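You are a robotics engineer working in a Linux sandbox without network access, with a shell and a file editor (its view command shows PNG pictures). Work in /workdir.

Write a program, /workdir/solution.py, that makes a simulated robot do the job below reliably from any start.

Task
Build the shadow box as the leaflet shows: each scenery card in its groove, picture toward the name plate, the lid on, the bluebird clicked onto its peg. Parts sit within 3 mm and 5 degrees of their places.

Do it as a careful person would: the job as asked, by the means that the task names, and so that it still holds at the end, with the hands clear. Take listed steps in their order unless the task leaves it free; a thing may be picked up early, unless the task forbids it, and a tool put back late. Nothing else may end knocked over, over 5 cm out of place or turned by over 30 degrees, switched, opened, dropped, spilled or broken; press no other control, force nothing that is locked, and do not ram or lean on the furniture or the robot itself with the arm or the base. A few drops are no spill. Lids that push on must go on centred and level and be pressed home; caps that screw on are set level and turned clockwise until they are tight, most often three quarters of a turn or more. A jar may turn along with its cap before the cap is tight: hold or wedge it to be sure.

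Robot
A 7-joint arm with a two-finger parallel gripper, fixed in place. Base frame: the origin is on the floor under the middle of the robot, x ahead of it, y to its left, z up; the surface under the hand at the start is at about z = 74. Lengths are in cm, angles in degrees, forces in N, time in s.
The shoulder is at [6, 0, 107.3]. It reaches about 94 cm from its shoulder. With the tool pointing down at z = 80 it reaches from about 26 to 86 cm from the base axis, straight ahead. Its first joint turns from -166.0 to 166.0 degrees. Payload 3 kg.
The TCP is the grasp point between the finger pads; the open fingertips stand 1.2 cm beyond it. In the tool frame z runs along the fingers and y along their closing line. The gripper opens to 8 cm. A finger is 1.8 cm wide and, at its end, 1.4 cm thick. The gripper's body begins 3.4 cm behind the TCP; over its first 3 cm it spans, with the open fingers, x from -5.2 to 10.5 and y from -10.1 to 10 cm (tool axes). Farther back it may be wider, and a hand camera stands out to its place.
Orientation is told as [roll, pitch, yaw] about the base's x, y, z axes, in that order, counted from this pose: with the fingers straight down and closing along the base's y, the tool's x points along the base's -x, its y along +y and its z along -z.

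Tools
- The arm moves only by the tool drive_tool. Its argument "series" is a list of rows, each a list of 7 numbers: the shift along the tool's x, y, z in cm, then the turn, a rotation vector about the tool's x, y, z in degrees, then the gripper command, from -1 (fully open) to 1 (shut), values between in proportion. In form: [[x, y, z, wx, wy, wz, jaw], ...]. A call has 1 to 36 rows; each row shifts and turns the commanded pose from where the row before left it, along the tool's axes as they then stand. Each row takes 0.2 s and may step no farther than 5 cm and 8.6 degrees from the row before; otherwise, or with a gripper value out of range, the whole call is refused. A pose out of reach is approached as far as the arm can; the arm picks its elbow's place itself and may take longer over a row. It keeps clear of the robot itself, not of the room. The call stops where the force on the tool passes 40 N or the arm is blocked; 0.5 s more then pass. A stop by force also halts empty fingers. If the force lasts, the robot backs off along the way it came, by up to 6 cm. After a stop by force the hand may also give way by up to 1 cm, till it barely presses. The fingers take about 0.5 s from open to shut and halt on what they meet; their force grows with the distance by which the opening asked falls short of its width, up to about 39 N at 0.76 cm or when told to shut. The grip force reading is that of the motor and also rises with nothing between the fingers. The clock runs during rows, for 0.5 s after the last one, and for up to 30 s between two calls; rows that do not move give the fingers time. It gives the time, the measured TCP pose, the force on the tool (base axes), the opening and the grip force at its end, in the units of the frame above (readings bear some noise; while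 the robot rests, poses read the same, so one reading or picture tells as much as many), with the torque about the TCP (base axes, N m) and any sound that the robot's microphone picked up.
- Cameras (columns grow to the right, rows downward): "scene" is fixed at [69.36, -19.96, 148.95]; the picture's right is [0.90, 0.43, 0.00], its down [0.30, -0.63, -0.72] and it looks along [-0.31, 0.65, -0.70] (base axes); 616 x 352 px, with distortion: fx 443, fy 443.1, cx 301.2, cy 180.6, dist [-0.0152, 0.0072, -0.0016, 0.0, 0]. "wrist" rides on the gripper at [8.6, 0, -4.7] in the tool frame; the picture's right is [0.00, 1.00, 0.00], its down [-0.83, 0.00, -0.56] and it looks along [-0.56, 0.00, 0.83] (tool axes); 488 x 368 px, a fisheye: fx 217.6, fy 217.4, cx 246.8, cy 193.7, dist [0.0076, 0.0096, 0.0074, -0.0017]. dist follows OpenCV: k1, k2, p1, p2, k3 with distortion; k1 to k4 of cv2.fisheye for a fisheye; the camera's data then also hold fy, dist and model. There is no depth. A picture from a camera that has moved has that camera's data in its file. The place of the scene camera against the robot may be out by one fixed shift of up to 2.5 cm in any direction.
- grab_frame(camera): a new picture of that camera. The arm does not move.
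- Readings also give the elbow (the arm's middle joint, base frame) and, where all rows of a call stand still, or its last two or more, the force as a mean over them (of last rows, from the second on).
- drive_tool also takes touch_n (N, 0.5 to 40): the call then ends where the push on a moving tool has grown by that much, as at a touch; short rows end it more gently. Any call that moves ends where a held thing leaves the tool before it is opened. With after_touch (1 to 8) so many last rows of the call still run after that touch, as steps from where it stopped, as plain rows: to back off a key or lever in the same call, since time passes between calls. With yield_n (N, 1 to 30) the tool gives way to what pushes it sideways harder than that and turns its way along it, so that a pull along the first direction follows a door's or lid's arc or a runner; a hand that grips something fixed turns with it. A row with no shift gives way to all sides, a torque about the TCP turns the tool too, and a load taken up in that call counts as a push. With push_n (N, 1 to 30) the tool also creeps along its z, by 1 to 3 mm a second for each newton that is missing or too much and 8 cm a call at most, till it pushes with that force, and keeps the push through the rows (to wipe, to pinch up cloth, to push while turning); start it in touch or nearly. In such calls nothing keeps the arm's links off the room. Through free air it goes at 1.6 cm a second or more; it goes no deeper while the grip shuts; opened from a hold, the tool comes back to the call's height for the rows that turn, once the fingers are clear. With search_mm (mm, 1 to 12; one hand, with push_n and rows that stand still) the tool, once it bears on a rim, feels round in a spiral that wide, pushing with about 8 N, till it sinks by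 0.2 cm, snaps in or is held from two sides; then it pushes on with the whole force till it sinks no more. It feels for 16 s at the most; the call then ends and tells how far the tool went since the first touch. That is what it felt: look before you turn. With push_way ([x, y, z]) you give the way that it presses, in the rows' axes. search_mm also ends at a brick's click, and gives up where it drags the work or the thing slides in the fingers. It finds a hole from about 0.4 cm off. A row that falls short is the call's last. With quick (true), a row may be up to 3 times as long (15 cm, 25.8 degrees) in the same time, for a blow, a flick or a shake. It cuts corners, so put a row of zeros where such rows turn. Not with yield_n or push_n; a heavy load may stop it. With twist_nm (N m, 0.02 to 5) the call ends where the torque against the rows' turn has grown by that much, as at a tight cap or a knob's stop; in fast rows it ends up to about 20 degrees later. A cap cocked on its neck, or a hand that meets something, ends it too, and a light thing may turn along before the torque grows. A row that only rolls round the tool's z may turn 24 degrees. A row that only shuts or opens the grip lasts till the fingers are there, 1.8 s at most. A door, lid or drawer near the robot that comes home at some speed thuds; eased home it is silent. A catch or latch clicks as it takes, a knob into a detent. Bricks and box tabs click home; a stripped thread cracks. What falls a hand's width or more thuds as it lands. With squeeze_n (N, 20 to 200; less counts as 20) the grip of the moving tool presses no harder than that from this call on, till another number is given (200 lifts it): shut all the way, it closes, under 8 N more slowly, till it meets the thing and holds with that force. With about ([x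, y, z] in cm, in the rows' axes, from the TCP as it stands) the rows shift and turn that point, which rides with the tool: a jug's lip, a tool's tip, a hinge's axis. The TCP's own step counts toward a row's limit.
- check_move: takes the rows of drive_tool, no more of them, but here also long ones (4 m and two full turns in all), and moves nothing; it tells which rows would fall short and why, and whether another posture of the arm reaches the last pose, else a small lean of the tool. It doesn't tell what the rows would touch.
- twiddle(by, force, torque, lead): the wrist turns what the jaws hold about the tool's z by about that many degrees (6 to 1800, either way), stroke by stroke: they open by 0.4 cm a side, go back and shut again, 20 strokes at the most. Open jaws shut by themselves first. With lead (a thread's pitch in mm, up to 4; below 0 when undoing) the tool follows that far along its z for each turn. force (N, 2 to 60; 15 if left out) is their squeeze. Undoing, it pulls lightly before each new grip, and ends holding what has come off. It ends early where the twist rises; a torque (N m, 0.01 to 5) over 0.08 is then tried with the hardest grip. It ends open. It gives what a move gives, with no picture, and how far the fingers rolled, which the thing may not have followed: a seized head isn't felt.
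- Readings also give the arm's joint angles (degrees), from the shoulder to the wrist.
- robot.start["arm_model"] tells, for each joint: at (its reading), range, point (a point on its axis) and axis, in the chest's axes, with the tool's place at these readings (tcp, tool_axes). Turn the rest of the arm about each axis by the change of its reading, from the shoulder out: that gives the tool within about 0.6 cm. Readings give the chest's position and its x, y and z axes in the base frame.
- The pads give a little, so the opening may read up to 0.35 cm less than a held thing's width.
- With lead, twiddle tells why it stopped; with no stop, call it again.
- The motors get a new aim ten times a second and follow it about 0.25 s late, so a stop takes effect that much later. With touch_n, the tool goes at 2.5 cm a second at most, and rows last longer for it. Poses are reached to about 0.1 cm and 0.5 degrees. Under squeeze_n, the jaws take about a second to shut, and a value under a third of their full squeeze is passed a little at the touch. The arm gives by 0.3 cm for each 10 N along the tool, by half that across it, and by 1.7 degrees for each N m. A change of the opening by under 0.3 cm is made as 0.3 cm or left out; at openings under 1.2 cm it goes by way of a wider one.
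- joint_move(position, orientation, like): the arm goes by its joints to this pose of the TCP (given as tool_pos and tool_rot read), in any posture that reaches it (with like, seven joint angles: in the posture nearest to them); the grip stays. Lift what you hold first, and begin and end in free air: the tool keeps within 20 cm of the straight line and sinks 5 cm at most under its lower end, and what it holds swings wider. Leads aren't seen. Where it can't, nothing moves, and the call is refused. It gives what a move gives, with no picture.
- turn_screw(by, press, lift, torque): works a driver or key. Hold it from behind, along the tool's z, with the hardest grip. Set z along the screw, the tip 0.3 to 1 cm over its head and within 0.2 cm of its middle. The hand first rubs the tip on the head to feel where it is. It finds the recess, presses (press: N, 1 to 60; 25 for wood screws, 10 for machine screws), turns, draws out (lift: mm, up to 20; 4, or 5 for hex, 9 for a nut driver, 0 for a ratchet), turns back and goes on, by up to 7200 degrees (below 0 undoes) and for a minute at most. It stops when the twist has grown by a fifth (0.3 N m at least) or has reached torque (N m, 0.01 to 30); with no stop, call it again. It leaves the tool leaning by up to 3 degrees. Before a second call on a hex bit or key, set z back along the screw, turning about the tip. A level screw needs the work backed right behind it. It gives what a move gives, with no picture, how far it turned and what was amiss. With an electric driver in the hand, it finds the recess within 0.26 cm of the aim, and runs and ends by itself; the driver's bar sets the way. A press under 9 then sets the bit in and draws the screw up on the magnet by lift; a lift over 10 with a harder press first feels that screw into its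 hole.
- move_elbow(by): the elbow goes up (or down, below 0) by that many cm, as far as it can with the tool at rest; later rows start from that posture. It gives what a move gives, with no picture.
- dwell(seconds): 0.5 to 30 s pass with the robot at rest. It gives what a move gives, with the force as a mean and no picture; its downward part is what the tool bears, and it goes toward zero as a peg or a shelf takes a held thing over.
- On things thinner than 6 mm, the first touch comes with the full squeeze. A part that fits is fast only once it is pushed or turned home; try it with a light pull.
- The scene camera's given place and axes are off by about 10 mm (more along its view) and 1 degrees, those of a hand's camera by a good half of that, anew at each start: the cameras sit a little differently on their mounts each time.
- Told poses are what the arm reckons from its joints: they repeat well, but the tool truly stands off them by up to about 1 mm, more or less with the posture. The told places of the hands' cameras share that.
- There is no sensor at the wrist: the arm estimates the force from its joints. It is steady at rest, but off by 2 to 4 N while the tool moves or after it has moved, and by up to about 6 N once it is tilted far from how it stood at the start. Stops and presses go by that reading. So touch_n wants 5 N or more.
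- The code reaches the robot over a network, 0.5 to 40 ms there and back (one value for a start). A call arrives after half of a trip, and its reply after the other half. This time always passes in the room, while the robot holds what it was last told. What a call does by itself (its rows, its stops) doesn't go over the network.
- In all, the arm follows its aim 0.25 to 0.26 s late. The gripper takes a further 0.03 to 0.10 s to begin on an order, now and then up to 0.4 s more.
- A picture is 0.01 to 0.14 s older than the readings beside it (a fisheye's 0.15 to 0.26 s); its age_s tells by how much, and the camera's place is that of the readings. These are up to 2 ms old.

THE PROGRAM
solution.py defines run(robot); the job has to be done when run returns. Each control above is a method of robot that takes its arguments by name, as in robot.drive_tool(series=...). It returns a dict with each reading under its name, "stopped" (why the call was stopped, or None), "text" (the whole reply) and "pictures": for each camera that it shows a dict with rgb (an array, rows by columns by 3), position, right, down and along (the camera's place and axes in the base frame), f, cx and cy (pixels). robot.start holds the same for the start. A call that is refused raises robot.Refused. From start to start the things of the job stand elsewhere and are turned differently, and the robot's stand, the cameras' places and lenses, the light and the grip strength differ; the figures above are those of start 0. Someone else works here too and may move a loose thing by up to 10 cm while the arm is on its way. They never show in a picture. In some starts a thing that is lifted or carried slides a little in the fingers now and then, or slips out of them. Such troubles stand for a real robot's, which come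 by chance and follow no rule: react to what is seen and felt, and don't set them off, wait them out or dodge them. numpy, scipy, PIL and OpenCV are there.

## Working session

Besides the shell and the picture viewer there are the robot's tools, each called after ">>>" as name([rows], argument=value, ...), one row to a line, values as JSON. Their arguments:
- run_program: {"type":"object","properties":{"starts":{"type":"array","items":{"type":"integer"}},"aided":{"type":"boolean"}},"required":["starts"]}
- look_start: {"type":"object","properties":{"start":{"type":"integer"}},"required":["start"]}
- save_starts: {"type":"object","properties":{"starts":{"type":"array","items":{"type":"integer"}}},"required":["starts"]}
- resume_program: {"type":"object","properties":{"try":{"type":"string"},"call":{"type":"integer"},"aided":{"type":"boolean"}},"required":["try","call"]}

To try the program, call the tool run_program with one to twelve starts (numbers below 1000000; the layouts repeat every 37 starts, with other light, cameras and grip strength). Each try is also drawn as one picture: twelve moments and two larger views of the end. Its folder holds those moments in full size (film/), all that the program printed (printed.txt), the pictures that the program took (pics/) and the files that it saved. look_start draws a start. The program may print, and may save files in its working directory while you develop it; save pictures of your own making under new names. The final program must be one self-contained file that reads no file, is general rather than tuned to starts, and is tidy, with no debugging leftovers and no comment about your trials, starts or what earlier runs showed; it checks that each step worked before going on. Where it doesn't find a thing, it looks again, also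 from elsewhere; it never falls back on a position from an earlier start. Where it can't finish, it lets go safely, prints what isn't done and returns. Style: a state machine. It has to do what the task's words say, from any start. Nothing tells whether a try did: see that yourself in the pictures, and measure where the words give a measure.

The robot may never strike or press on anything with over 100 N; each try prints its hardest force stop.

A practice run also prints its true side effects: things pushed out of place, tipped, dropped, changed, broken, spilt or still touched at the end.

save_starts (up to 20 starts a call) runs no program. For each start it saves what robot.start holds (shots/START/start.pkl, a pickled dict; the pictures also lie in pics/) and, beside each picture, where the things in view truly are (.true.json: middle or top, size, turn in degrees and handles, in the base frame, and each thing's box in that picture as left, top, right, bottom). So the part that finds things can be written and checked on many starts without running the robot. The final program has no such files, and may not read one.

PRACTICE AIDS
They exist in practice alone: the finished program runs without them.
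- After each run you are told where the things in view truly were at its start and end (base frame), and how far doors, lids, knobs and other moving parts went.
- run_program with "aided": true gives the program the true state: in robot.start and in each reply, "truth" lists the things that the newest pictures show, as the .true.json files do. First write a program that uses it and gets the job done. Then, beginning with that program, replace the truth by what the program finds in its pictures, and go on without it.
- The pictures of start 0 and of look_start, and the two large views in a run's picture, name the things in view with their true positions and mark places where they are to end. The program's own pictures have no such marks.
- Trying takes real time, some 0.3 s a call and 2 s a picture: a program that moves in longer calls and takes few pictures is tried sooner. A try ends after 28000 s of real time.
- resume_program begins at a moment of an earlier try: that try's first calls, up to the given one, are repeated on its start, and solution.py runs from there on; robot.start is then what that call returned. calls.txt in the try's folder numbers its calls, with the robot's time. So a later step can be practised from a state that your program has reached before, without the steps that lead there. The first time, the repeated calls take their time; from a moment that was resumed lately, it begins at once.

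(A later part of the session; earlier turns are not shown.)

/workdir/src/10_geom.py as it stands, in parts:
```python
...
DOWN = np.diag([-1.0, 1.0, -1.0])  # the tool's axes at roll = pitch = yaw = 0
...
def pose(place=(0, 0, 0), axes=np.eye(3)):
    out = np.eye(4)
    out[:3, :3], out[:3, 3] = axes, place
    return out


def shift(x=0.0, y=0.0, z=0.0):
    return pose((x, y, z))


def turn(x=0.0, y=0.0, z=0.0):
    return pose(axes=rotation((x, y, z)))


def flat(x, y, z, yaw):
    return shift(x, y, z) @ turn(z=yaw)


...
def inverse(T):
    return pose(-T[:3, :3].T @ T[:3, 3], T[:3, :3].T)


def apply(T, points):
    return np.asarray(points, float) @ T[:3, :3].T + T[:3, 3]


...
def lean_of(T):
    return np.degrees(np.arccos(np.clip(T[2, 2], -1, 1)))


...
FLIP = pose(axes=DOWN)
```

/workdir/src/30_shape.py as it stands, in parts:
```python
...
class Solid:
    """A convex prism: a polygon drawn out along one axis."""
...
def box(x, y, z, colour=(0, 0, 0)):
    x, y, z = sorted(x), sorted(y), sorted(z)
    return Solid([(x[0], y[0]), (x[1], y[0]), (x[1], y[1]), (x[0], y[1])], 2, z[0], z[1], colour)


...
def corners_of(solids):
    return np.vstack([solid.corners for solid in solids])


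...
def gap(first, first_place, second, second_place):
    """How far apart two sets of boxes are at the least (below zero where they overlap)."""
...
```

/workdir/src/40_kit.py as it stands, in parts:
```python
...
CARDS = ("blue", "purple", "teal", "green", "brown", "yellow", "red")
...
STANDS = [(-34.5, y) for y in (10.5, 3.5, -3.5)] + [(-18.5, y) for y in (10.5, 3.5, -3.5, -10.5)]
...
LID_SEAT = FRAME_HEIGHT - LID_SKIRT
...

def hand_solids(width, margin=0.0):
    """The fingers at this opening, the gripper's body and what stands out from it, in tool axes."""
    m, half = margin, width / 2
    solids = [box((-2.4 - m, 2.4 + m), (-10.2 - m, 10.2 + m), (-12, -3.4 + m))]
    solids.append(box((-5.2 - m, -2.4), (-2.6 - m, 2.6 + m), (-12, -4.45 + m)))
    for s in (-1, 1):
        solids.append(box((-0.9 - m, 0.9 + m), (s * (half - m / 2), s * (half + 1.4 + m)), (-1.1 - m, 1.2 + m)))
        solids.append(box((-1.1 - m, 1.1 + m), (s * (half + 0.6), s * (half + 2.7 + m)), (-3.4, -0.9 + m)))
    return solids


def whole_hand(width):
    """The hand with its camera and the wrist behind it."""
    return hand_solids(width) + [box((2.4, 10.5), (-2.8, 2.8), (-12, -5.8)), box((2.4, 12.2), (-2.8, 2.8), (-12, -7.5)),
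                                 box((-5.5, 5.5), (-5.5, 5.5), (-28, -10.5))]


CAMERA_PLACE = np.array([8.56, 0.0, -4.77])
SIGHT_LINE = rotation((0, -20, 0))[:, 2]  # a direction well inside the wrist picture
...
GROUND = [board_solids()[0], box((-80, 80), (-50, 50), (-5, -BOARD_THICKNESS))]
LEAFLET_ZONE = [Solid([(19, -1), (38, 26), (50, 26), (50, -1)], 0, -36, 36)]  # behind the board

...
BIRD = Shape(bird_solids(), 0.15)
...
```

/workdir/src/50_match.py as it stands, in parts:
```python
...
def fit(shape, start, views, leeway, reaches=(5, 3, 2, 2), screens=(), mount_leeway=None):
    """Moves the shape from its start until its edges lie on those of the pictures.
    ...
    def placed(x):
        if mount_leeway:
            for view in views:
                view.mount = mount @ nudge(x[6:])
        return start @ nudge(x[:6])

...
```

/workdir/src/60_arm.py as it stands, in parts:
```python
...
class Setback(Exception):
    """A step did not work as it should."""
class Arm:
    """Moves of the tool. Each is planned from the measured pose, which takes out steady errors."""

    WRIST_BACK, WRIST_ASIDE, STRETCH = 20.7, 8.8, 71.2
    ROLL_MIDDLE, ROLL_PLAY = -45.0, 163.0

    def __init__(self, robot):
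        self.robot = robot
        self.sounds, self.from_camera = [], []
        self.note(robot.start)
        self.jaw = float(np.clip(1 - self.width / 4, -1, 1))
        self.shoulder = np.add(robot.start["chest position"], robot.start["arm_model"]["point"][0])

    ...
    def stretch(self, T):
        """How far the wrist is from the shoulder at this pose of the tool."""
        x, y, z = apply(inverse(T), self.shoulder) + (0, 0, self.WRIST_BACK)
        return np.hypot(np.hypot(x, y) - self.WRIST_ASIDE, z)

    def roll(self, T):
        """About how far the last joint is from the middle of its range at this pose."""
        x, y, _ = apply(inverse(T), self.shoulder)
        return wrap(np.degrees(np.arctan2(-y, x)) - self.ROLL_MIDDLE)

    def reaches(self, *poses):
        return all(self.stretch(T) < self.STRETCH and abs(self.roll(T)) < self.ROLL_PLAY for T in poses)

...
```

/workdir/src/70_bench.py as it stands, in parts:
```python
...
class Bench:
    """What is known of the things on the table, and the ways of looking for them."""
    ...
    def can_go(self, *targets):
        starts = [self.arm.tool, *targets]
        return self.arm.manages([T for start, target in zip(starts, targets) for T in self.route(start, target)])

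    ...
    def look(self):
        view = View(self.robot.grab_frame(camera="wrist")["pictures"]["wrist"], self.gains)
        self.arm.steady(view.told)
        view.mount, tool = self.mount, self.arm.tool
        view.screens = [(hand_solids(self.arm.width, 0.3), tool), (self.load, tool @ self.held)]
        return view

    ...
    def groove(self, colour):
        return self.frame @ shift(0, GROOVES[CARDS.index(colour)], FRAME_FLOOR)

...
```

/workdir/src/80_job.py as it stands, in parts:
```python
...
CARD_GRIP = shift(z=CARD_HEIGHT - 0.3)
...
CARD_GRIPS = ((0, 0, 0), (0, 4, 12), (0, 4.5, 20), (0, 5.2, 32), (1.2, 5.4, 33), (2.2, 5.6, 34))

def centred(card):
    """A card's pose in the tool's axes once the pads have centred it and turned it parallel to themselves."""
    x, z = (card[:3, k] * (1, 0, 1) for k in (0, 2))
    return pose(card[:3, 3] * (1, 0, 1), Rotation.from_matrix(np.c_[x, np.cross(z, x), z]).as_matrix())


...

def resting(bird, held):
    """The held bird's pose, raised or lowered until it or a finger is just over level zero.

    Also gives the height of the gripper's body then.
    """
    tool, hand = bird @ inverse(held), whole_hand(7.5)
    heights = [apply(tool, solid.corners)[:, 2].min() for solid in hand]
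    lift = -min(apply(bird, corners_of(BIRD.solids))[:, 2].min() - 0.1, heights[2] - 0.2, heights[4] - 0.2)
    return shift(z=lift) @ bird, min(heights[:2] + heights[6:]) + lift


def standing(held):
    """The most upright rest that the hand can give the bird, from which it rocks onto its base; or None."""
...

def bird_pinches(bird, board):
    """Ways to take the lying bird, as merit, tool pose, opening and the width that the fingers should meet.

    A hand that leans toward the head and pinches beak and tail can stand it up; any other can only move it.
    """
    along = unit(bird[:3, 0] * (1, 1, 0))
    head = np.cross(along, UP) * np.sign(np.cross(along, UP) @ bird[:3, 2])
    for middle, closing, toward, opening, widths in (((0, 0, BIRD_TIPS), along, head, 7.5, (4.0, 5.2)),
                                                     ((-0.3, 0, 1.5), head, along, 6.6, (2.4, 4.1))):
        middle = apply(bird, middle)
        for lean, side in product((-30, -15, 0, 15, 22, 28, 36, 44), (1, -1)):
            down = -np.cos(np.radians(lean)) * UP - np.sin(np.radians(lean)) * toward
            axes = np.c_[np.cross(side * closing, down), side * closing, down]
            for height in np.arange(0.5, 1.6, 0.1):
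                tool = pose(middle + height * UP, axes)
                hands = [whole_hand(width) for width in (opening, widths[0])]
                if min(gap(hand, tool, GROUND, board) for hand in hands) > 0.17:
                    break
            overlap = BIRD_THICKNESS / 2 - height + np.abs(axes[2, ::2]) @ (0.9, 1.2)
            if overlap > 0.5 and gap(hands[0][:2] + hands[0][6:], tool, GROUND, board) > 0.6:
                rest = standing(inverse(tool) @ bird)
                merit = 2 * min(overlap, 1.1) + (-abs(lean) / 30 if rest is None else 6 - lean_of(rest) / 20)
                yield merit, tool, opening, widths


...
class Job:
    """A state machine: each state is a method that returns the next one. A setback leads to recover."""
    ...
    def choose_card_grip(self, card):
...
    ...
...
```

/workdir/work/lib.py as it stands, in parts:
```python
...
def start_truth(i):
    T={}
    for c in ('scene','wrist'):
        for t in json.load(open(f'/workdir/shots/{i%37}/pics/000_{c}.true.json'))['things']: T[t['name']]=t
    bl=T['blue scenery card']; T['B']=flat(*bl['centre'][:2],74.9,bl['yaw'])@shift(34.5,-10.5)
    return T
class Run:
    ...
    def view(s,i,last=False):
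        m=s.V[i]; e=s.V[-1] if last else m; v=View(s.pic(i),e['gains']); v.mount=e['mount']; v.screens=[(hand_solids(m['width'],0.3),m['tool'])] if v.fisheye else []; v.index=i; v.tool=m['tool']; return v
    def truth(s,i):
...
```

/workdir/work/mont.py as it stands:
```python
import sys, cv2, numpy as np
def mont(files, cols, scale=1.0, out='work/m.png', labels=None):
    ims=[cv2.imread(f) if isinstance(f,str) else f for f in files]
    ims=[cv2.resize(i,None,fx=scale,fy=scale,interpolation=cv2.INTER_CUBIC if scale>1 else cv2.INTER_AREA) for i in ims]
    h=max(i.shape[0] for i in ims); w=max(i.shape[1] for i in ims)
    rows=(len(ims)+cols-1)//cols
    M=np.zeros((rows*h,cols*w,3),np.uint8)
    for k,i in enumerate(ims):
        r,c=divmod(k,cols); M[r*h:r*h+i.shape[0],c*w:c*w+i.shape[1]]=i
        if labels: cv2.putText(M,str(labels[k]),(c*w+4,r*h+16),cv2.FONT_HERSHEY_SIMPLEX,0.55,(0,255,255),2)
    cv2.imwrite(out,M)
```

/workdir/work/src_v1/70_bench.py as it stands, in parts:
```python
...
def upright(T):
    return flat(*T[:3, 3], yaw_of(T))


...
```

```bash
        bench.bird = pose(bench.bird_spots(views)[0])
        return self.next_step

    def fresh_spin(self, step):
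        """Each new try looks from another side."""
        return (0, -45, -135, 45, -90)[self.setbacks[step] % 5]

    def recover(self):
        """Gets the hand clear, and finds everything anew."""
        arm, bench = self.arm, self.bench
        if bench.load and arm.width < self.source[2] / 2:
            bench.load = []
            if self.part in CARDS:
                bench.waiting[self.part] = self.stand
        arm.rise(4)
        if not self.surveyed:
            return self.survey
        bench.go(shift(z=1) @ arm.tool)
        if not bench.load:
            arm.jaw = -1.0
        views = bench.overview(self.fresh_spin(self.part))
        bench.track_board(views)
        if "lid" in bench.placed:
            bench.search_lid(views, [LID_SEAT])
            bench.frame = plate_forward(bench.frame_under_lid(), views)
        else:
            bench.search_frame(views)
            if not (bench.load and self.part == "lid"):
                bench.search_lid(views, [0, LID_SEAT] if self.part == "lid" else [0])
        if self.part == "bird" and not bench.load:
            bench.search_bird(bench.bird_spots(views))
        elif self.part not in ("bird", None):
            bench.bird = pose(bench.bird_spots(views)[0])
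        return self.next_step

    def give_up(self):
        """Puts back what is in the hand."""
        if self.bench.load:
            tool, opening, _ = self.source
            self.bench.go(shift(z=3) @ tool)
            self.arm.feel(tool, step=0.3)
            self.let_go(opening)
        return self.withdraw()

    def withdraw(self):
        self.arm.rise(6)
        self.bench.go(shift(z=1) @ self.arm.tool)
        return None

    # ---- the cards

    def choose_card_grip(self, card):
        """The plainest grip that is in reach: the card's pose as the fingers take it, and the grip on it."""
        arm, bench = self.arm, self.bench
        near, groove = np.sign(apply(inverse(card), arm.shoulder)), bench.groove(self.part)

        def worst_roll(spin):
            return max(abs(arm.roll(T @ CARD_GRIP @ turn(z=spin) @ FLIP)) for T in (card, groove))

        for tip, offset, lean in CARD_GRIPS:
            tipped = card @ turn(x=-near[1] * tip)
            for spin in sorted((0, 180), key=worst_roll):
                grip = shift(x=near[0] * offset) @ CARD_GRIP @ turn(y=near[0] * lean) @ turn(z=spin) @ FLIP
                tool = tipped @ grip
                if (arm.reaches(tool, shift(z=14.5) @ tool) and (worst_roll(spin) < 150 or lean > 20)
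                        and bench.room(whole_hand(2.4), tool, self.part) > 0.55):
                    return tipped, grip
        raise Setback("the card is out of reach")

    def pick_card(self):
        arm, bench, colour = self.arm, self.bench, self.part
        card = bench.board @ bench.waiting[colour]
        _, grip = self.choose_card_grip(card)
        near = np.sign(apply(inverse(card), arm.shoulder)[1])
        arm.jaw = -1.0
        views = [bench.look_from(card @ shift(y=near * 6.5, z=8) @ grip)]
        arm.move(card @ shift(y=near * 2.5, z=7) @ grip)
        views.append(bench.look())
        costs = face_costs(card, views)
        if costs[:, CARDS.index(colour)].argmin():
            card = card @ turn(z=180)
        seen = fit(CARD_SHAPES[colour], card, views, (1, 0.1, 0.05, 3, 0.05, 1), (6, 4, 3, 2, 2),
                   bench.obstacles(colour, "stands"))
        if seen.score < 0.55:
            raise Setback("the card is not in its stand")
        if costs[:, CARDS.index(colour)].min() > costs[:, CARDS.index(colour):].min() + 0.1:
            bench.sort_cards(list(bench.waiting.values()))
            raise Setback("another card is in this stand")
        card, grip = self.choose_card_grip(upright(seen.pose))
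        self.take([card_solid(colour)], card, card @ grip, 2.4, (0.06, 0.4))
        bench.held = centred(bench.held)
        self.stand = bench.waiting.pop(colour)
        arm.move(card @ shift(z=2.2) @ inverse(card) @ arm.tool, step=0.5)
        return self.slot_card

    def regrip_card(self):
        """Stands the card on the mat, loose between the fingers, and takes it anew by the plain grip."""
        arm, bench = self.arm, self.bench
        plain = CARD_GRIP @ turn(z=180 * (bench.held[0, 0] > 0)) @ FLIP
        ends = arm.tool[:3, 3], bench.frame[:3, 3]

        def bother(spot):
            return sum(norm(spot[:3, 3] - end) for end in ends) / 10 + abs(arm.roll(spot @ plain)) / 60

        def suits(spot):
            tools = spot @ inverse(bench.held), spot @ plain
            return (np.all(np.abs(apply(inverse(bench.board) @ spot, corners_of(bench.load))[:, :2])
                           < (BOARD_LENGTH / 2 - 1, BOARD_WIDTH / 2 - 1))
                    and all(arm.stretch(T) < 66 and abs(arm.roll(T)) < 135 for T in tools)
                    and bench.room(bench.load, spot) > 2.5 and all(bench.room(whole_hand(1.3), T) > 1.5 for T in tools)
                    and bench.can_go(tools[0]))

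        spots = sorted((spot @ turn(z=yaw) for spot in bench.mat_spots(4) for yaw in range(0, 360, 30)), key=bother)
        spot = next(filter(suits, spots), None)
        if spot is None:
            raise Setback("there is no room to stand the card")
        bench.go(shift(z=3) @ spot @ inverse(bench.held))
        touched = arm.feel(shift(z=-4.5) @ arm.tool, step=0.3)
        spot = upright(arm.tool @ bench.held)
        if not touched or spot[2, 3] - bench.board[2, 3] > 1.2:
            raise Setback("the card does not stand on the mat")
        spot[2, 3] = bench.board[2, 3]
        source = self.source
        self.let_go(1.25)
        bench.waiting[self.part] = self.stand
        arm.move(spot @ plain, step=1)
        self.shut_on([card_solid(self.part)], spot, 1.25, (0.06, 0.4))
        bench.held, self.source = centred(bench.held), source
        del bench.waiting[self.part]
        return self.slot_card

    def slot_card(self):
        arm, bench, colour = self.arm, self.bench, self.part
        depth = FRAME_HEIGHT - FRAME_FLOOR

        def tool_for(height):
            return shift(z=height) @ bench.groove(colour) @ inverse(bench.held)

        def height():
            return (arm.tool @ bench.held)[2, 3] - bench.groove(colour)[2, 3]

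        if not is_plain(bench.held):
            return self.regrip_card
        view = bench.look_from(tool_for(depth + 3) @ shift(x=-4))
        bench.track_frame(view)
        view.screens = []
        seen = fit_held_card(view, arm.tool @ bench.held, colour)
        if seen.score > 0.5:
            bench.held = inverse(arm.tool) @ seen.pose
        if not is_plain(bench.held):
            return self.regrip_card
        arm.move(tool_for(depth + 0.8), step=2)
        bench.track_frame(bench.look())
        if arm.feel(*(arm.slid(tool_for(depth + z), bench.held[:3, 3]) for z in (0.5, -1.2)), force=10, step=0.2):
            arm.seek(3)
            if height() > depth - 1.0:
                raise Setback("the card does not go in")
        middle = apply(bench.held, (0, 0, CARD_HEIGHT / 2))
        if arm.feel(arm.slid(tool_for(0.1), middle), force=10) and height() > 1.0:
            arm.rise(depth + 1 - height())
            self.setbacks[colour] += 1
            return self.regrip_card if self.setbacks[colour] < self.TRIES else self.give_up
        self.let_go(1.25)
        bench.waiting[colour] = self.stand
        arm.rise(7)
        return self.check_card

    def check_card(self):
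        """Looks from the name plate's side for the card's picture, down in its groove."""
        arm, bench, colour = self.arm, self.bench, self.part
        above = arm.tool
        for forward in (6, 4, 8):
            arm.move(pose(-forward * bench.frame[:3, 1]) @ above)
            view, groove = bench.look(), bench.groove(colour)
            seen = fit(CARD_SHAPES[colour], groove, [view], (0.1, 0.05, 0.5, 0.3, 0.3, 0.3), (4, 3, 2),
                       [(FRAME.solids, bench.frame)])
            costs = face_costs(groove, [view])[:, CARDS.index(colour)]
            if seen.score > 0.5 and abs(difference(groove, seen.pose)[2]) < 0.4 and costs[0] < costs[1]:
                bench.placed.append(colour)
                del bench.waiting[colour]
                return self.next_step
        raise Setback("the card is not in its groove")

    # ---- the lid

    def lid_seat(self):
        """Of the two ways round that the held lid can go on, the one that suits the arm."""
        seats = [self.bench.frame @ shift(z=LID_SEAT) @ turn(z=flip) for flip in (0, 180)]
        return min(seats, key=lambda seat: abs(self.arm.roll(seat @ inverse(self.bench.held))))

    def choose_lid_grip(self):
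        """A grip on the lid's block, across or along it, and the opening and the width that go with it."""
        arm, bench = self.arm, self.bench
        choices = []
        for spin, lean in product((90, 270, 0, 180), (0, 14, -14, 26, -26)):
            grip = shift(z=abs(lean) / 70) @ LID_GRIP @ turn(z=spin) @ FLIP @ turn(y=lean)
            width, tool = 2.2 if spin % 180 else 4.8, bench.lid @ grip
            seats = [bench.frame @ shift(z=LID_SEAT + 8) @ turn(z=flip) @ grip for flip in (0, 180)]
            if arm.reaches(tool, shift(z=14.5) @ tool) and any(map(arm.reaches, seats)):
                room = min(bench.room(whole_hand(width + 2.4), shift(z=z) @ tool, "lid") for z in (0, 5))
                if room > 0.5:
                    choices.append((min(room, 2.5) - abs(arm.roll(tool)) / 200 - width / 5 - abs(lean) / 10, grip, width))
        if not choices:
            raise Setback("the lid is out of reach")
        return max(choices, key=lambda choice: choice[0])[1:]

    def pick_lid(self):
        arm, bench = self.arm, self.bench
        grip, width = self.choose_lid_grip()
        arm.jaw = -1.0
        bench.track_lid(bench.look_from(shift(z=13) @ bench.lid @ grip))
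        arm.move(shift(z=5) @ bench.lid @ grip, step=2)
        bench.track_lid(bench.look())
        self.take(LID.solids, bench.lid, bench.lid @ grip, width + 2.4, (width - 0.4, width + 0.3))
        bench.lid = None
        arm.rise(3)
        return self.seat_lid

    def seat_lid(self):
        arm, bench = self.arm, self.bench

        def tool_for(height):
            return shift(z=height) @ self.lid_seat() @ inverse(bench.held)

        def height():
            return (arm.tool @ bench.held)[2, 3] - self.lid_seat()[2, 3]

        bench.go(tool_for(8))
        for lower in (2.5, None):
            if not self.refit_load(LID, bench.look(), (0.5, 0.5, 0.5, 5, 5, 5), 0.5):
                raise Setback("the lid does not sit in the fingers as it did")
            bench.track_frame(bench.look())
            if lower:
                arm.move(tool_for(lower), step=2)
        arm.feel(*(arm.slid(tool_for(z), bench.held[:3, 3]) for z in (1.6, -1.0)), step=0.25)
        if height() > 0.4:
            arm.seek(4)
        if height() > 0.4:
            raise Setback("the lid does not go on")
        arm.press(20)
        self.let_go(arm.width + 2)
        arm.rise(9)
        bench.lid = self.lid_seat()
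        bench.track_lid(bench.look())
        miss = difference(self.lid_seat(), bench.lid)
        if abs(miss[2]) > 0.35 or norm(miss[3:5]) > 1.5:
            raise Setback("the lid is not level on the frame")
        bench.frame = bench.frame_under_lid()
        bench.placed.append("lid")
        return self.next_step

    # ---- the bird

    def find_bird(self):
        bench = self.bench
        self.arm.jaw = -1.0
        bench.search_bird([apply(bench.bird, (0, 0, 2)) if lean_of(bench.bird) > 1e-3 else bench.bird[:3, 3]])
        return self.pick_bird if lean_of(bench.bird) < 20 else self.pinch_bird

    def pinch_bird(self):
        arm, bench = self.arm, self.bench
        choices = []
        for merit, tool, opening, widths in bird_pinches(bench.bird, bench.board):
            room = min(bench.room(whole_hand(opening), shift(z=z) @ tool, "bird") for z in (0, 5, 10))
            if room > 0.7 and arm.reaches(tool, shift(z=15) @ tool):
                ease = -abs(arm.roll(tool)) / 150 - max(arm.stretch(tool) - 64, 0) / 4
                choices.append((merit + min(room, 2) / 2 + ease, tool, opening, widths))
        choices.sort(key=lambda choice: -choice[0])
        _, tool, opening, widths = next((c for c in choices[:8] if bench.can_go(c[1])), [None] * 4)
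        if tool is None:
            raise Setback("the bird is out of reach")
        seen = fit(BIRD, bench.bird, [bench.look_from(shift(z=5) @ tool)], (0.3, 0.3, 0.1, 3, 3, 3), (6, 4, 3, 2, 2),
                   bench.obstacles("bird"))
        if seen.score < 0.5:
            raise Setback("the bird is not where it was")
        self.take(BIRD.solids, bench.bird, tool, opening, widths)
        bench.bird = None
        arm.rise(4)
        return self.set_down_bird

    def set_down_bird(self):
        """Stands the bird on a free part of the mat, or, where this grip cannot, lays it there."""
        arm, bench = self.arm, self.bench
        self.refit_load(BIRD, bench.look(), (0.3, 0.3, 0.3, 8, 8, 8), 0.5)
        rest = standing(bench.held)
        if rest is None:
            bird = arm.tool @ bench.held
            rest, _ = resting(turn(z=-yaw_of(bird)) @ pose(axes=bird[:3, :3]), bench.held)
        grip = rest @ inverse(bench.held)

        def bother(spot):
            crosswise = abs(np.cross(spot[:3, 0], unit(spot[:3, 3] - arm.shoulder))[2])
            return (5 * crosswise + abs(arm.roll(spot @ grip)) / 150 + abs(arm.stretch(spot @ grip) - 55) / 10
                    - min(norm(spot[:2, 3] - bench.frame[:2, 3]), 30) / 4)

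        def suits(spot):
            return (arm.reaches(spot @ grip) and bench.room(BIRD_BULK, spot) > 5
                    and bench.room(whole_hand(7.5), spot @ grip) > 1.5 and bench.can_go(spot @ grip))

        spots = sorted((spot @ turn(z=yaw) for spot in bench.mat_spots(8) for yaw in range(0, 360, 15)), key=bother)
        spot = next(filter(suits, spots), None)
        if spot is None:
            raise Setback("there is no room to set the bird down")
        bench.go(shift(z=3) @ spot @ grip)
        arm.feel(arm.slid(spot @ grip), step=0.3)
        if arm.tool[2, 3] - (spot @ grip)[2, 3] > 1.0:
            raise Setback("something is in the way on the mat")
        bench.bird = arm.tool @ bench.held
        self.let_go(7.5)
        arm.rise(5)
        self.setbacks["bird"] += 0.25
        return self.find_bird if self.setbacks["bird"] < self.TRIES else self.give_up

    def pick_bird(self):
        """Takes the standing bird from above by its flat sides."""
        arm, bench = self.arm, self.bench
        bird = upright(bench.bird)
        grips = [BIRD_GRIP @ turn(z=spin) @ FLIP for spin in (0, 180)]
        grip = min(grips, key=lambda g: max(100, *(abs(arm.roll(T @ g)) for T in (bird, bench.frame))))
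        if bench.room(whole_hand(4), bird @ grip, "bird") < 0.5:
            raise Setback("there is no room to take the bird")
        seen = fit(BIRD, bird, [bench.look_from(shift(z=5) @ bird @ grip)], (0.5, 0.5, 0.05, 0.1, 0.1, 5), (6, 4, 3, 2, 2))
        if seen.score < 0.5:
            raise Setback("the bird is not where it was")
        bird = upright(seen.pose)
        self.take(BIRD.solids, bird, bird @ grip, 4, (1.0, 1.7))
        bench.held, bench.bird = centred(bench.held), None
        arm.rise(3)
        return self.peg_bird

    def peg_bird(self):
        arm, bench = self.arm, self.bench

        def seat():
            return flat(*apply(bench.lid, (0, 0, LID_BLOCK)), yaw_of(bench.frame_under_lid()))

        def tool_for(height):
            return shift(z=height) @ seat() @ inverse(bench.held)

        def height():
            return (arm.tool @ bench.held)[2, 3] - seat()[2, 3]

        def clicked():
            return any("snap" in sound or "click" in sound for sound in arm.sounds)

        if lean_of(bench.held @ FLIP) > 15 or arm.width > 2:
            return self.set_down_bird
        bench.track_lid(bench.look_from(tool_for(7)))
        arm.move(tool_for(2.2), step=2)
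        view = bench.look()
        bench.track_lid(view)
        view.screens = view.screens[:1]
        fit(BIRD, arm.tool @ bench.held, [view], (0.2, 0.1, 0.2, 1, 3, 1), (6, 4, 3, 2, 2))
        arm.sounds.clear()
        arm.feel(*(arm.slid(tool_for(z), bench.held[:3, 3]) for z in (1.6, -0.6)), step=0.2)
        if not clicked() and height() > 0.65:
            arm.seek(4)
        if not clicked() and height() > 0.65:
            raise Setback("the socket does not find the peg")
        for force in (16, 24, 32):
            if not clicked():
                arm.press(force)
        if not clicked():
            raise Setback("the bird does not click")
        arm.press(8)
        self.let_go(4)
        arm.rise(8)
        bench.bird = seat()
        bench.placed.append("bird")
        return self.check_bird

    def check_bird(self):
        bench = self.bench
        view = bench.look_from(self.arm.gaze(apply(bench.bird, (0, 0, 2)), 18, self.arm.spin_and_tilt(self.arm.tool)[0] , 20))
        bench.track_lid(view)
        seen = fit(BIRD, bench.bird, [view], (0.3, 0.3, 0.3, 3, 3, 5), (6, 4, 3, 2, 2))
        return self.next_step


def run(robot):
    Job(robot).run()
E
sed -i 's/^from collections import Counter, namedtuple/from collections import Counter, namedtuple\nfrom itertools import product/' src/10_geom.py
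cat > work/dev_tail.py <<'E'


# ======================= development only
import pickle, sys, time, traceback, base64
np.set_printoptions(suppress=True, linewidth=200, precision=2)
LOG = dict(calls=[], views=[], fits=[], states=[])
VERBOSE = 2
RESUME = None
def _where(depth=2):
    f = sys._getframe(depth); out = []
    while f and len(out) < 3:
        n = f.f_code.co_name
        if n not in ('drive', 'follow', '<genexpr>', '<listcomp>', 'call', 'best_of', 'look', 'look_from', 'run', 'go', 'move') and not n.startswith('_'): out.append(n)
        if n == 'run': break
        f = f.f_back
    return '<'.join(out)
class Rec:
    def __init__(s, r):
        s._r = r; s.start = r.start; s.Refused = r.Refused; s.n = 0
    def __getattr__(s, name):
        fn = getattr(s._r, name)
        def call(**k):
            out = fn(**k); s.n += 1
            LOG['calls'].append((name, k, dict(out), _where()))
            if name == 'grab_frame': pass
            elif name == 'check_move':
                print(f'#{s.n} check_move', _where(), out['text'][:200])
            else:
                o = {a: b for a, b in k.items() if a != 'series'}
                print(f"#{s.n} {out['time_s']:.0f}s {_where()} {len(k.get('series', []))}r {o or ''} p{out['tool_pos']} r{out['tool_rot']} F{out['contact_force']} w{out['width']} q7 {out['joint angles'][6]}", (out['stopped'] or '')[:90], 'HEARD ' + str(out['heard']) if 'heard' in out else '')
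            return out
        return call
_look0 = Bench.look
def _look(self, *a, **k):
    v = _look0(self, *a, **k); v.index = len(LOG['views'])
    LOG['views'].append(dict(call=len(LOG['calls']) - 1, where=_where(), mount=v.mount, gains=self.gains, tool=self.arm.tool, width=self.arm.width, board=self.board, frame=self.frame, lid=self.lid, bird=self.bird, waiting=dict(self.waiting), placed=list(self.placed), held=self.held if self.load else None))
    return v
Bench.look = _look
_fit0 = fit
def fit(shape, start, views, *a, **k):
    s = _fit0(shape, start, views, *a, **k)
    name = next((n for n, v in globals().items() if v is shape), None) or next((c for c, v in CARD_SHAPES.items() if v is shape), None) or 'held'
    idx = [getattr(v, 'index', -1) for v in views]
    if not name.startswith('ROUGH'):
        LOG['fits'].append(dict(name=name, start=start, pose=s.pose, score=s.score, count=s.count, views=idx, mount=views[0].mount, where=_where()))
        print(f'  fit {name} v{idx} {_where()} at {s.pose[:3, 3]} yaw {yaw_of(s.pose):.2f} lean {lean_of(s.pose):.2f} moved {difference(start, s.pose)} score {s.score:.2f} n {s.count}')
    return s
_fhc0 = fit_held_card
def fit_held_card(view, card, colour):
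    s = _fhc0(view, card, colour); print('   HELD', difference(card, s.pose), round(s.score, 2)); return s
def _wrap(name):
    f = getattr(Job, name)
    def _state(self):
        b = self.bench
        snap = dict(job={k: v for k, v in vars(self).items() if k not in ('robot', 'arm', 'bench')}, arm={k: v for k, v in vars(self.arm).items() if k not in ('robot', 'reading')},
                    bench={k: v for k, v in vars(b).items() if k not in ('robot', 'arm', 'load')}, load=None if not b.load else self.part)
        LOG['states'].append((name, self.robot.n, pickle.dumps(snap)))
        print(f"== [{len(LOG['states']) - 1}] {name} {self.part} @{self.robot.n}")
        try: return f(self)
        except Setback as e:
            print('!! SETBACK', name, self.part, e); LOG.setdefault('setbacks', []).append((name, self.part, str(e)[:70])); raise
    setattr(Job, name, _state)
for _n in [n for n in vars(Job) if n.split('_')[-1] in ('card', 'lid', 'bird') and not n.startswith('choose') or n in ('survey', 'recover', 'give_up')]: _wrap(_n)
def run(robot):
    rec = Rec(robot); t0 = time.process_time()
    try:
        if RESUME:
            name, n, blob = RESUME; snap = pickle.loads(base64.b64decode(blob)); rec.n = n
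            job = Job.__new__(Job); arm = Arm.__new__(Arm); bench = Bench.__new__(Bench)
            vars(job).update(snap['job'], robot=rec, arm=arm, bench=bench); vars(arm).update(snap['arm'], robot=rec, reading=robot.start); vars(bench).update(snap['bench'], robot=rec, arm=arm)
            L = snap['load']; bench.load = [] if not L else [card_solid(L)] if L in CARDS else LID.solids if L == 'lid' else BIRD.solids
            first = [getattr(job, name)]; survey = job.survey
            job.survey = lambda: first.pop()() if first else survey()
        else:
            job = Job(rec)
        job.run()
    except Exception:
        traceback.print_exc(file=sys.stdout)
    print('SETBACKS', LOG.get('setbacks', []), 'heard', [(c[3], c[2]['heard']) for c in LOG['calls'] if 'heard' in c[2]])
    print('cpu %.0f s, calls %d, views %d' % (time.process_time() - t0, rec.n, len(LOG['views'])))
    LOG['start'] = {k: v for k, v in robot.start.items()}
    for c in LOG['calls']:
        for p in (c[2].get('pictures') or {}).values(): p['rgb'] = cv2.imencode('.png', np.asarray(p['rgb']))[1]
    pickle.dump(LOG, open('log.pkl', 'wb'))
E
python3 - <<'E'
p='/workdir/work/dev_tail.py'; s=open(p).read()
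s=s.replace("def run(robot):\n    rec = Rec(robot); t0 = time.process_time()\n","def run(robot):\n    import io\n    rec = Rec(robot); t0 = time.process_time(); real = sys.stdout; sys.stdout = buf = io.StringIO()\n")
s=s.replace("    print('SETBACKS'","    sys.stdout = real; open('trace.txt', 'w').write(buf.getvalue()); print(buf.getvalue().strip().split('\\n')[-1][:300])\n    print('SETBACKS'")
open(p,'w').write(s)
E
cat > work/resume.py <<'E'
import sys,pickle,base64,subprocess,glob
d=sorted(glob.glob(f'/workdir/runs/{sys.argv[1]}*'))[0]; name,n,blob=pickle.load(open(d+'/log.pkl','rb'))['states'][int(sys.argv[2])]
if len(sys.argv)>3: name=sys.argv[3]
open('/tmp/res.py','w').write('RESUME=%r\n'%((name,n,base64.b64encode(blob)),))
subprocess.run(['/workdir/work/build.sh','/tmp/res.py']); print('try',d.split('/')[-1],'call',n,name)
E
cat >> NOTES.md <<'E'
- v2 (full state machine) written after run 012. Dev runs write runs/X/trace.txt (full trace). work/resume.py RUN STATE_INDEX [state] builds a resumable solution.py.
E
work/build.sh; python3 -c "
import sys; sys.path.insert(0,'work')
from lib import *
print(len(Job.__dict__))"
```

```text
1723 solution.py
35
```

```bash
cd /workdir/work; cat > t9.py <<'E'
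from lib import *
class FA(Arm):
    def __init__(s): s.shoulder=np.array([6,0,107.3]); s.tool=pose((40,30,100),DOWN); s.reading={'joint angles':[0]*6+[41]}
def setup(i):
    T=start_truth(i); j=Job.__new__(Job); j.arm=FA(); b=j.bench=Bench(None,j.arm); b.board=T['B']
    f=T['shadow box frame']; b.frame=flat(*f['centre'][:2],74.9,f['yaw'])@shift(y=0.9)
    l=T['shadow box lid']; b.lid=flat(*l['centre'][:2],74.9,l['yaw'])
    for c,(x,y) in zip(('blue','yellow','teal','green','red','purple','brown'),STANDS): b.waiting[c]=shift(x,y)
    return j,T
if __name__=='__main__':
  for i in range(37):
    j,T=setup(i); b=j.bench; out=[]; t=time.time()
    for c in CARDS:
        card=b.board@b.waiting[c]
        try:
            tp,g=j.choose_card_grip(card); plain=CARD_GRIP@turn(z=180*(inverse(g)[0,0]>0))@FLIP
            out.append(f"{lean_of(g@FLIP):.0f}/{j.arm.roll(tp@g):.0f}>{j.arm.roll(b.groove(c)@plain):.0f}")
        except Setback as e: out.append('XXX')
        del b.waiting[c]; b.placed.append(c)
    try: g,w=j.choose_lid_grip(); out.append(f"lid {w} {lean_of(g@FLIP):.0f} {b.room(whole_hand(w+2.4),b.lid@g,'lid'):.1f}")
    except Setback: out.append('lid XXX')
    b.lid=b.frame@shift(z=LID_SEAT); d=T['wooden bluebird']
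    for s in (1,-1):
        bird=flat(*d['centre'],d['yaw'])@turn(x=s*d['tilt'])@shift(z=-1.85); ch=[]
        for merit,tool,opening,widths in bird_pinches(bird,b.board):
            room=min(b.room(whole_hand(opening),shift(z=z)@tool,'bird') for z in (0,5,10))
            if room>0.7 and j.arm.reaches(tool,shift(z=15)@tool):
                ch.append((merit+min(room,2)/2-abs(j.arm.roll(tool))/150-max(j.arm.stretch(tool)-64,0)/4,opening,lean_of(tool@FLIP),standing(inverse(tool)@bird),room))
        if ch:
            m=max(ch,key=lambda c:c[0]); out.append(f"| {len(ch)} o{m[1]} l{m[2]:.0f} "+('-' if m[3] is None else f"r{lean_of(m[3]):.0f}")+f" rm{m[4]:.1f}")
        else: out.append('| XXX')
    print(i,*out,'%.1fs'%(time.time()-t))
E
python3 t9.py
```

```text
0 0/-15>-43 0/-22>-43 0/-8>-43 0/-27>-43 0/-19>-43 0/-12>-43 0/-25>-43 lid 2.2 0 6.4 | 25 o7.5 l28 r14 rm10.4 | 25 o7.5 l44 r16 rm0.9 4.6s
1 12/-17>48 0/-16>50 0/-4>52 0/-21>54 0/-12>57 0/-8>59 0/-19>60 lid 4.8 0 5.5 | 22 o7.5 l44 r14 rm17.8 | 21 o7.5 l36 r4 rm18.1 4.3s
2 12/-16>-130 0/-15>-132 0/-3>-134 0/-20>-137 0/-11>-139 0/-7>-141 0/-18>-143 lid 4.8 0 5.8 | 22 o7.5 l44 r14 rm6.0 | 23 o7.5 l28 r12 rm7.5 4.2s
3 12/-22>-51 0/-23>-51 0/-10>-51 0/-27>-51 0/-20>-52 0/-13>-52 0/-25>-52 lid 2.2 0 6.3 | 25 o7.5 l44 r14 rm9.0 | 25 o7.5 l36 r4 rm18.0 4.5s
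4 12/-14>-33 0/-13>-33 0/-2>-32 0/-19>-32 0/-9>-31 0/-5>-30 0/-16>-30 lid 2.2 0 6.3 | 29 o7.5 l36 r16 rm19.2 | 27 o6.6 l0 - rm12.3 5.7s
5 12/-22>133 0/-23>133 0/-11>133 0/-27>133 0/-20>133 0/-14>133 0/-25>133 lid 2.2 0 3.6 | 26 o7.5 l22 r18 rm12.6 | 28 o7.5 l28 r12 rm16.3 4.6s
6 0/-18>-60 0/-27>-60 0/-13>-61 0/-30>-62 0/-24>-62 0/-16>-63 0/-29>-64 lid 2.2 0 2.4 | 24 o7.5 l36 r4 rm17.0 | 23 o7.5 l44 r14 rm3.4 4.3s
7 0/-15>-42 0/-22>-42 0/-9>-42 0/-27>-42 0/-19>-42 0/-12>-41 0/-25>-41 lid 2.2 0 1.8 | 21 o7.5 l44 r14 rm5.0 | 22 o7.5 l36 r4 rm19.4 4.4s
8 12/-12>-29 0/-10>-29 0/0>-28 0/-16>-27 0/-6>-27 0/-3>-26 0/-13>-25 lid 2.2 0 2.2 | 22 o7.5 l44 r14 rm7.1 | 20 o7.5 l28 r12 rm20.4 4.4s
9 12/-9>-25 0/-6>-25 0/4>-24 0/-13>-23 0/-1>-22 12/-5>-21 0/-9>-20 lid 2.2 0 3.2 | 25 o6.6 l0 - rm5.9 | 24 o6.6 l0 - rm5.9 5.7s
10 33/147>-30 0/-24>149 0/-12>148 12/-34>148 0/-21>148 12/-21>147 0/-26>147 lid 2.2 0 4.7 | 2 o6.6 l15 - rm1.3 | 2 o6.6 l15 - rm1.5 3.5s
11 33/145>137 0/-27>-43 0/-15>-43 12/-37>-43 0/-25>-43 12/-24>-43 0/-29>-43 lid 4.8 0 4.9 | 22 o7.5 l28 r12 rm18.8 | 22 o7.5 l44 r14 rm6.7 4.6s
12 0/-20>-148 32/132>30 32/-34>-152 0/148>25 32/131>23 32/145>21 0/150>18 lid 2.2 0 11.7 | 7 o6.6 l0 - rm1.0 | 13 o7.5 l44 r18 rm1.7 5.3s
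13 33/151>153 0/-19>-26 0/-8>-26 12/-30>-25 0/-16>-24 12/-17>-23 0/-21>-23 lid 2.2 0 10.5 | 16 o7.5 l22 r18 rm5.3 | 20 o7.5 l44 r14 rm5.2 4.6s
14 0/-19>-122 0/-28>-124 0/-14>-127 0/-31>-130 0/-25>-132 0/-17>-135 0/-29>-137 lid 4.8 0 5.8 | 27 o7.5 l36 r4 rm19.8 | 25 o7.5 l44 r14 rm9.8 4.8s
15 0/-12>-40 0/-18>-40 0/-5>-40 0/-24>-39 0/-15>-39 0/-9>-39 0/-21>-39 lid 2.2 0 3.2 | 23 o7.5 l36 r4 rm16.0 | 22 o7.5 l44 r14 rm4.9 4.6s
16 12/-15>-30 0/-14>-29 0/-3>-28 0/-19>-28 0/-10>-27 0/-6>-26 0/-17>-25 lid 2.2 0 2.8 | 13 o7.5 l44 r14 rm2.7 | 4 o6.6 l0 - rm1.7 4.1s
17 0/-12>-33 0/-18>-32 0/-5>-31 0/-24>-30 0/-14>-30 0/-9>-29 0/-21>-28 lid 2.2 0 10.0 | 4 o7.5 l28 r14 rm2.4 | 1 o7.5 l30 - rm0.9 4.0s
18 0/-13>145 0/-19>145 0/-6>144 0/-25>144 0/-16>143 0/-10>143 0/-22>143 lid 2.2 0 13.6 | 8 o7.5 l36 r6 rm5.8 | 2 o7.5 l15 - rm1.3 4.1s
19 0/-17>-46 0/-25>-46 0/-10>-46 0/-29>-47 0/-22>-47 0/-14>-47 0/-27>-47 lid 4.8 0 4.2 | 25 o7.5 l44 r14 rm3.6 | 26 o7.5 l28 r12 rm9.1 4.9s
20 0/-15>-42 0/-22>-42 0/-9>-42 0/-27>-41 0/-19>-41 0/-12>-41 0/-25>-41 lid 2.2 0 2.3 | 22 o7.5 l36 r8 rm15.7 | 23 o7.5 l44 r18 rm15.7 5.0s
21 12/-19>146 0/-19>145 0/-7>145 0/-24>144 0/-16>144 0/-10>144 0/-21>143 lid 2.2 0 10.5 | 28 o7.5 l36 r4 rm16.7 | 28 o7.5 l44 r14 rm11.7 4.9s
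22 0/-18>-44 0/-25>-44 0/-12>-44 0/-29>-43 0/-23>-43 0/-15>-43 0/-27>-43 lid 2.2 0 3.2 | 27 o7.5 l28 r12 rm10.9 | 22 o7.5 l22 r18 rm0.9 4.6s
23 32/144>146 0/-29>-33 0/-16>-33 12/-38>-32 0/-27>-32 0/-19>-32 0/-30>-31 lid 4.8 0 5.2 | 26 o7.5 l28 r12 rm6.8 | 27 o7.5 l36 r4 rm6.4 4.8s
24 12/-15>-34 0/-14>-34 0/-2>-33 0/-20>-33 0/-10>-32 0/-6>-31 0/-17>-31 lid 2.2 0 3.2 | 18 o7.5 l0 - rm4.2 | 18 o7.5 l36 r4 rm9.7 4.4s
25 0/-16>-36 0/-25>-35 0/-10>-35 0/-29>-34 0/-22>-33 0/-13>-33 0/-27>-32 lid 4.8 0 4.3 | 29 o7.5 l44 r14 rm0.7 | 30 o7.5 l36 r4 rm16.1 5.0s
26 12/-10>-27 0/-7>-26 0/3>-26 0/-14>-25 0/-2>-24 0/-1>-23 0/-10>-22 lid 2.2 0 3.2 | 25 o7.5 l44 r14 rm2.9 | 26 o7.5 l36 r4 rm4.4 4.8s
27 20/-21>-36 0/-17>-36 0/-6>-35 0/-22>-35 0/-14>-35 0/-9>-34 0/-20>-34 lid 2.2 0 5.0 | 16 o7.5 l0 - rm2.7 | 16 o7.5 l36 r4 rm6.0 4.3s
28 0/-18>26 0/-27>29 0/-11>31 0/-31>34 0/-24>37 0/-15>40 0/-29>42 lid 2.2 0 3.5 | 27 o7.5 l36 r4 rm22.0 | 28 o7.5 l36 r4 rm10.2 5.0s
29 32/141>-56 0/-33>124 0/-20>125 12/-42>125 0/-31>126 0/-22>126 0/-34>126 lid 2.2 0 5.3 | 21 o7.5 l0 - rm14.2 | 22 o6.6 l0 - rm18.6 5.4s
30 0/-17>-44 0/-24>-44 0/-11>-43 0/-28>-43 0/-22>-43 0/-14>-43 0/-27>-43 lid 4.8 0 5.8 | 20 o7.5 l15 r6 rm1.5 | 25 o7.5 l36 r0 rm7.0 5.1s
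31 20/-30>35 0/-28>37 0/-15>39 0/-31>42 0/-26>44 0/-18>46 0/-30>48 lid 2.2 0 6.6 | 27 o7.5 l36 r6 rm20.9 | 26 o7.5 l44 r16 rm8.4 5.5s
32 12/-23>27 0/-23>29 0/-11>31 0/-27>33 0/-20>36 0/-14>38 0/-25>40 lid 4.8 0 4.3 | 25 o7.5 l28 r12 rm0.7 | 27 o7.5 l28 r12 rm13.5 5.4s
33 12/-17>-22 0/-16>-21 0/-5>-20 0/-21>-19 0/-13>-18 0/-8>-17 0/-19>-15 lid 4.8 0 5.3 | 23 o7.5 l44 r14 rm3.9 | 24 o7.5 l36 r4 rm4.5 4.9s
34 0/-24>138 0/-33>138 0/-19>138 0/-36>137 0/-32>137 0/-22>137 0/-35>137 lid 2.2 0 2.7 | 25 o7.5 l36 r4 rm22.9 | 24 o7.5 l44 r14 rm15.6 5.0s
35 0/-16>-48 0/-25>-48 0/-9>-48 0/-30>-48 0/-22>-48 0/-13>-49 0/-28>-49 lid 2.2 0 3.1 | 23 o7.5 l36 r4 rm17.3 | 22 o7.5 l44 r14 rm8.5 4.8s
36 12/-18>-125 0/-17>-128 0/-5>-130 0/-22>-133 0/-13>-136 0/-8>-138 0/-20>-141 lid 2.2 0 3.3 | 21 o7.5 l44 r14 rm1.1 | 21 o7.5 l28 r12 rm12.2 5.5s
```

```bash
cd /workdir; python3 - <<'E'
p='/workdir/src/80_job.py'; s=open(p).read()
a=s.index('    def choose_card_grip'); b=s.index('        near = np.sign(apply(inverse(card), arm.shoulder)[1])')
s=s[:a]+'''    def choose_card_grip(self, card):
        """The plainest grip that is in reach: how the fingers tip the card, and the tool's pose on it."""
        arm, bench = self.arm, self.bench
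        near, groove = np.sign(apply(inverse(card), arm.shoulder)), bench.groove(self.part)
        spins = sorted((0, 180), key=lambda spin: max(abs(arm.roll(T @ plain_grip(spin))) for T in (card, groove)))
        for (tip, offset, lean), spin in product(CARD_GRIPS, spins):
            tipped = turn(x=-near[1] * tip)
            grip = shift(x=near[0] * offset) @ CARD_GRIP @ turn(y=near[0] * lean) @ turn(z=spin) @ FLIP
            tool = card @ tipped @ grip
            if (arm.reaches(tool, shift(z=14.5) @ tool) and bench.room(whole_hand(2.4), tool, self.part) > 0.55
                    and bench.can_go(tool, shift(z=14.5) @ tool, groove @ plain_grip(spin))):
                return tipped, grip
        raise Setback("the card is out of reach")

    def pick_card(self):
        arm, bench, colour = self.arm, self.bench, self.part
        card = bench.board @ bench.waiting[colour]
        tipped, grip = self.choose_card_grip(card)
'''+s[b:]
s=s.replace('''            card = card @ turn(z=180)
        seen = fit(CARD''','''            bench.waiting[colour] = bench.waiting[colour] @ turn(z=180)
            raise Setback("the card faces the other way")
        seen = fit(CARD''')
s=s.replace('''        card, grip = self.choose_card_grip(upright(seen.pose))
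''','''        card = upright(seen.pose) @ tipped
''')
s=s.replace('''plain = CARD_GRIP @ turn(z=180 * (bench.held[0, 0] > 0)) @ FLIP''','''plain = plain_grip(180 * (bench.held[0, 0] > 0))''')
s=s.replace('''def centred(card):
    """A card's pose in the tool's axes once the pads have centred it and turned it parallel to themselves."""
    x, z = (card[:3, k] * (1, 0, 1) for k in (0, 2))
    return pose(card[:3, 3]''','''def plain_grip(spin):
    return CARD_GRIP @ turn(z=spin) @ FLIP


def centred(held):
    """A flat thing's pose in the tool's axes once the pads have centred it and turned it parallel to themselves."""
    x, z = (held[:3, k] * (1, 0, 1) for k in (0, 2))
    return pose(held[:3, 3]''')
s=s.replace('''            if overlap > 0.5 and gap(hands[0][:2] + hands[0][6:], tool, GROUND, board) > 0.6:''','''            if overlap > 0.5 and body_level(tool) > board[2, 3] + 0.6:''')
a=s.index('def resting'); b=s.index('def bird_pinches')
s=s[:a]+'''def lowest(solids, place):
    return apply(place, corners_of(solids))[:, 2].min()


def resting(bird, held):
    """The held bird's pose, raised or lowered until it or a finger is just over level zero."""
    return shift(z=-min(lowest(BIRD.solids, bird) - 0.1, lowest(finger_solids(7.5), bird @ inverse(held)) - 0.2)) @ bird


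def standing(held):
    """The most upright rest that the hand can give the bird, from which it rocks onto its base; or None."""
    for tilt in sorted(range(-20, 21, 2), key=abs):
        bird = resting(turn(x=tilt), held)
        tool = bird @ inverse(held)
        if lowest(PALM + WRIST, tool) > 0.6 and lean_of(tool @ FLIP) < 60:
            return bird
    return None


'''+s[b:]
s=s.replace('''                hands = [whole_hand(width) for width in (opening, widths[0])]
                if min(gap(hand, tool, GROUND, board) for hand in hands) > 0.17:
                    break
''','''                if gap(finger_solids(opening) + finger_solids(widths[0]), tool, GROUND, board) > 0.17:
                    break
''').replace('body_level(tool) >','lowest(PALM + WRIST, tool) >')
s=s.replace("rest, _ = resting(","rest = resting(")
s=s.replace("merit + min(room, 2) / 2 + ease","merit + min(room, 3) / 2 + ease")
open(p,'w').write(s)

p='/workdir/src/40_kit.py'; s=open(p).read()
a=s.index('def hand_solids'); b=s.index('CAMERA_PLACE = ')
s=s[:a]+'''def finger_solids(width, margin=0.0):
    """The fingers at this opening, in the tool's axes."""
    m, half = margin, width / 2
    return [solid for s in (-1, 1) for solid in (
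        box((-0.9 - m, 0.9 + m), (s * (half - m / 2), s * (half + 1.4 + m)), (-1.1 - m, 1.2 + m)),
        box((-1.1 - m, 1.1 + m), (s * (half + 0.6), s * (half + 2.7 + m)), (-3.4, -0.9 + m)))]


def palm_solids(m=0.0):
    return [box((-2.4 - m, 2.4 + m), (-10.2 - m, 10.2 + m), (-12, -3.4 + m)),
            box((-5.2 - m, -2.4), (-2.6 - m, 2.6 + m), (-12, -4.45 + m))]


def whole_hand(width):
    return finger_solids(width) + PALM + WRIST


PALM = palm_solids()
WRIST = [box((2.4, 10.5), (-2.8, 2.8), (-12, -5.8)), box((2.4, 12.2), (-2.8, 2.8), (-12, -7.5)),
         box((-5.5, 5.5), (-5.5, 5.5), (-28, -10.5))]
'''+s[b:]
s=s.replace('''LEAFLET_ZONE = [Solid([(19, -1), (38, 26), (50, 26), (50, -1)], 0, -36, 36)]  # behind the board''','''# Round the board: where the leaflet leans back behind it, and whatever may be beyond its ends.
KEEP_OUT = [Solid([(19, -1), (38, 26), (50, 26), (50, -1)], 0, -36, 36),
            box((54, 80), (-20, 50), (-1, 7)), box((-80, -51), (-20, 50), (-1, 60))]''')
open(p,'w').write(s)
p='/workdir/src/70_bench.py'; s=open(p).read()
s=s.replace("LEAFLET_ZONE","KEEP_OUT").replace("(hand_solids(self.arm.width, 0.3), tool)","(finger_solids(self.arm.width, 0.3) + palm_solids(0.3), tool)")
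open(p,'w').write(s)
p='/workdir/src/60_arm.py'; s=open(p).read()
s=s.replace("ROLL_MIDDLE, ROLL_PLAY = -45.0, 163.0","ROLL_MIDDLE, ROLL_PLAY = -45.0, 168.0")
open(p,'w').write(s)
p='/workdir/work/lib.py'; s=open(p).read()
s=s.replace("(hand_solids(m['width'],0.3),m['tool'])","(finger_solids(m['width'],0.3)+palm_solids(0.3),m['tool'])")
open(p,'w').write(s)
E
work/build.sh
```

```text
1727 solution.py
```

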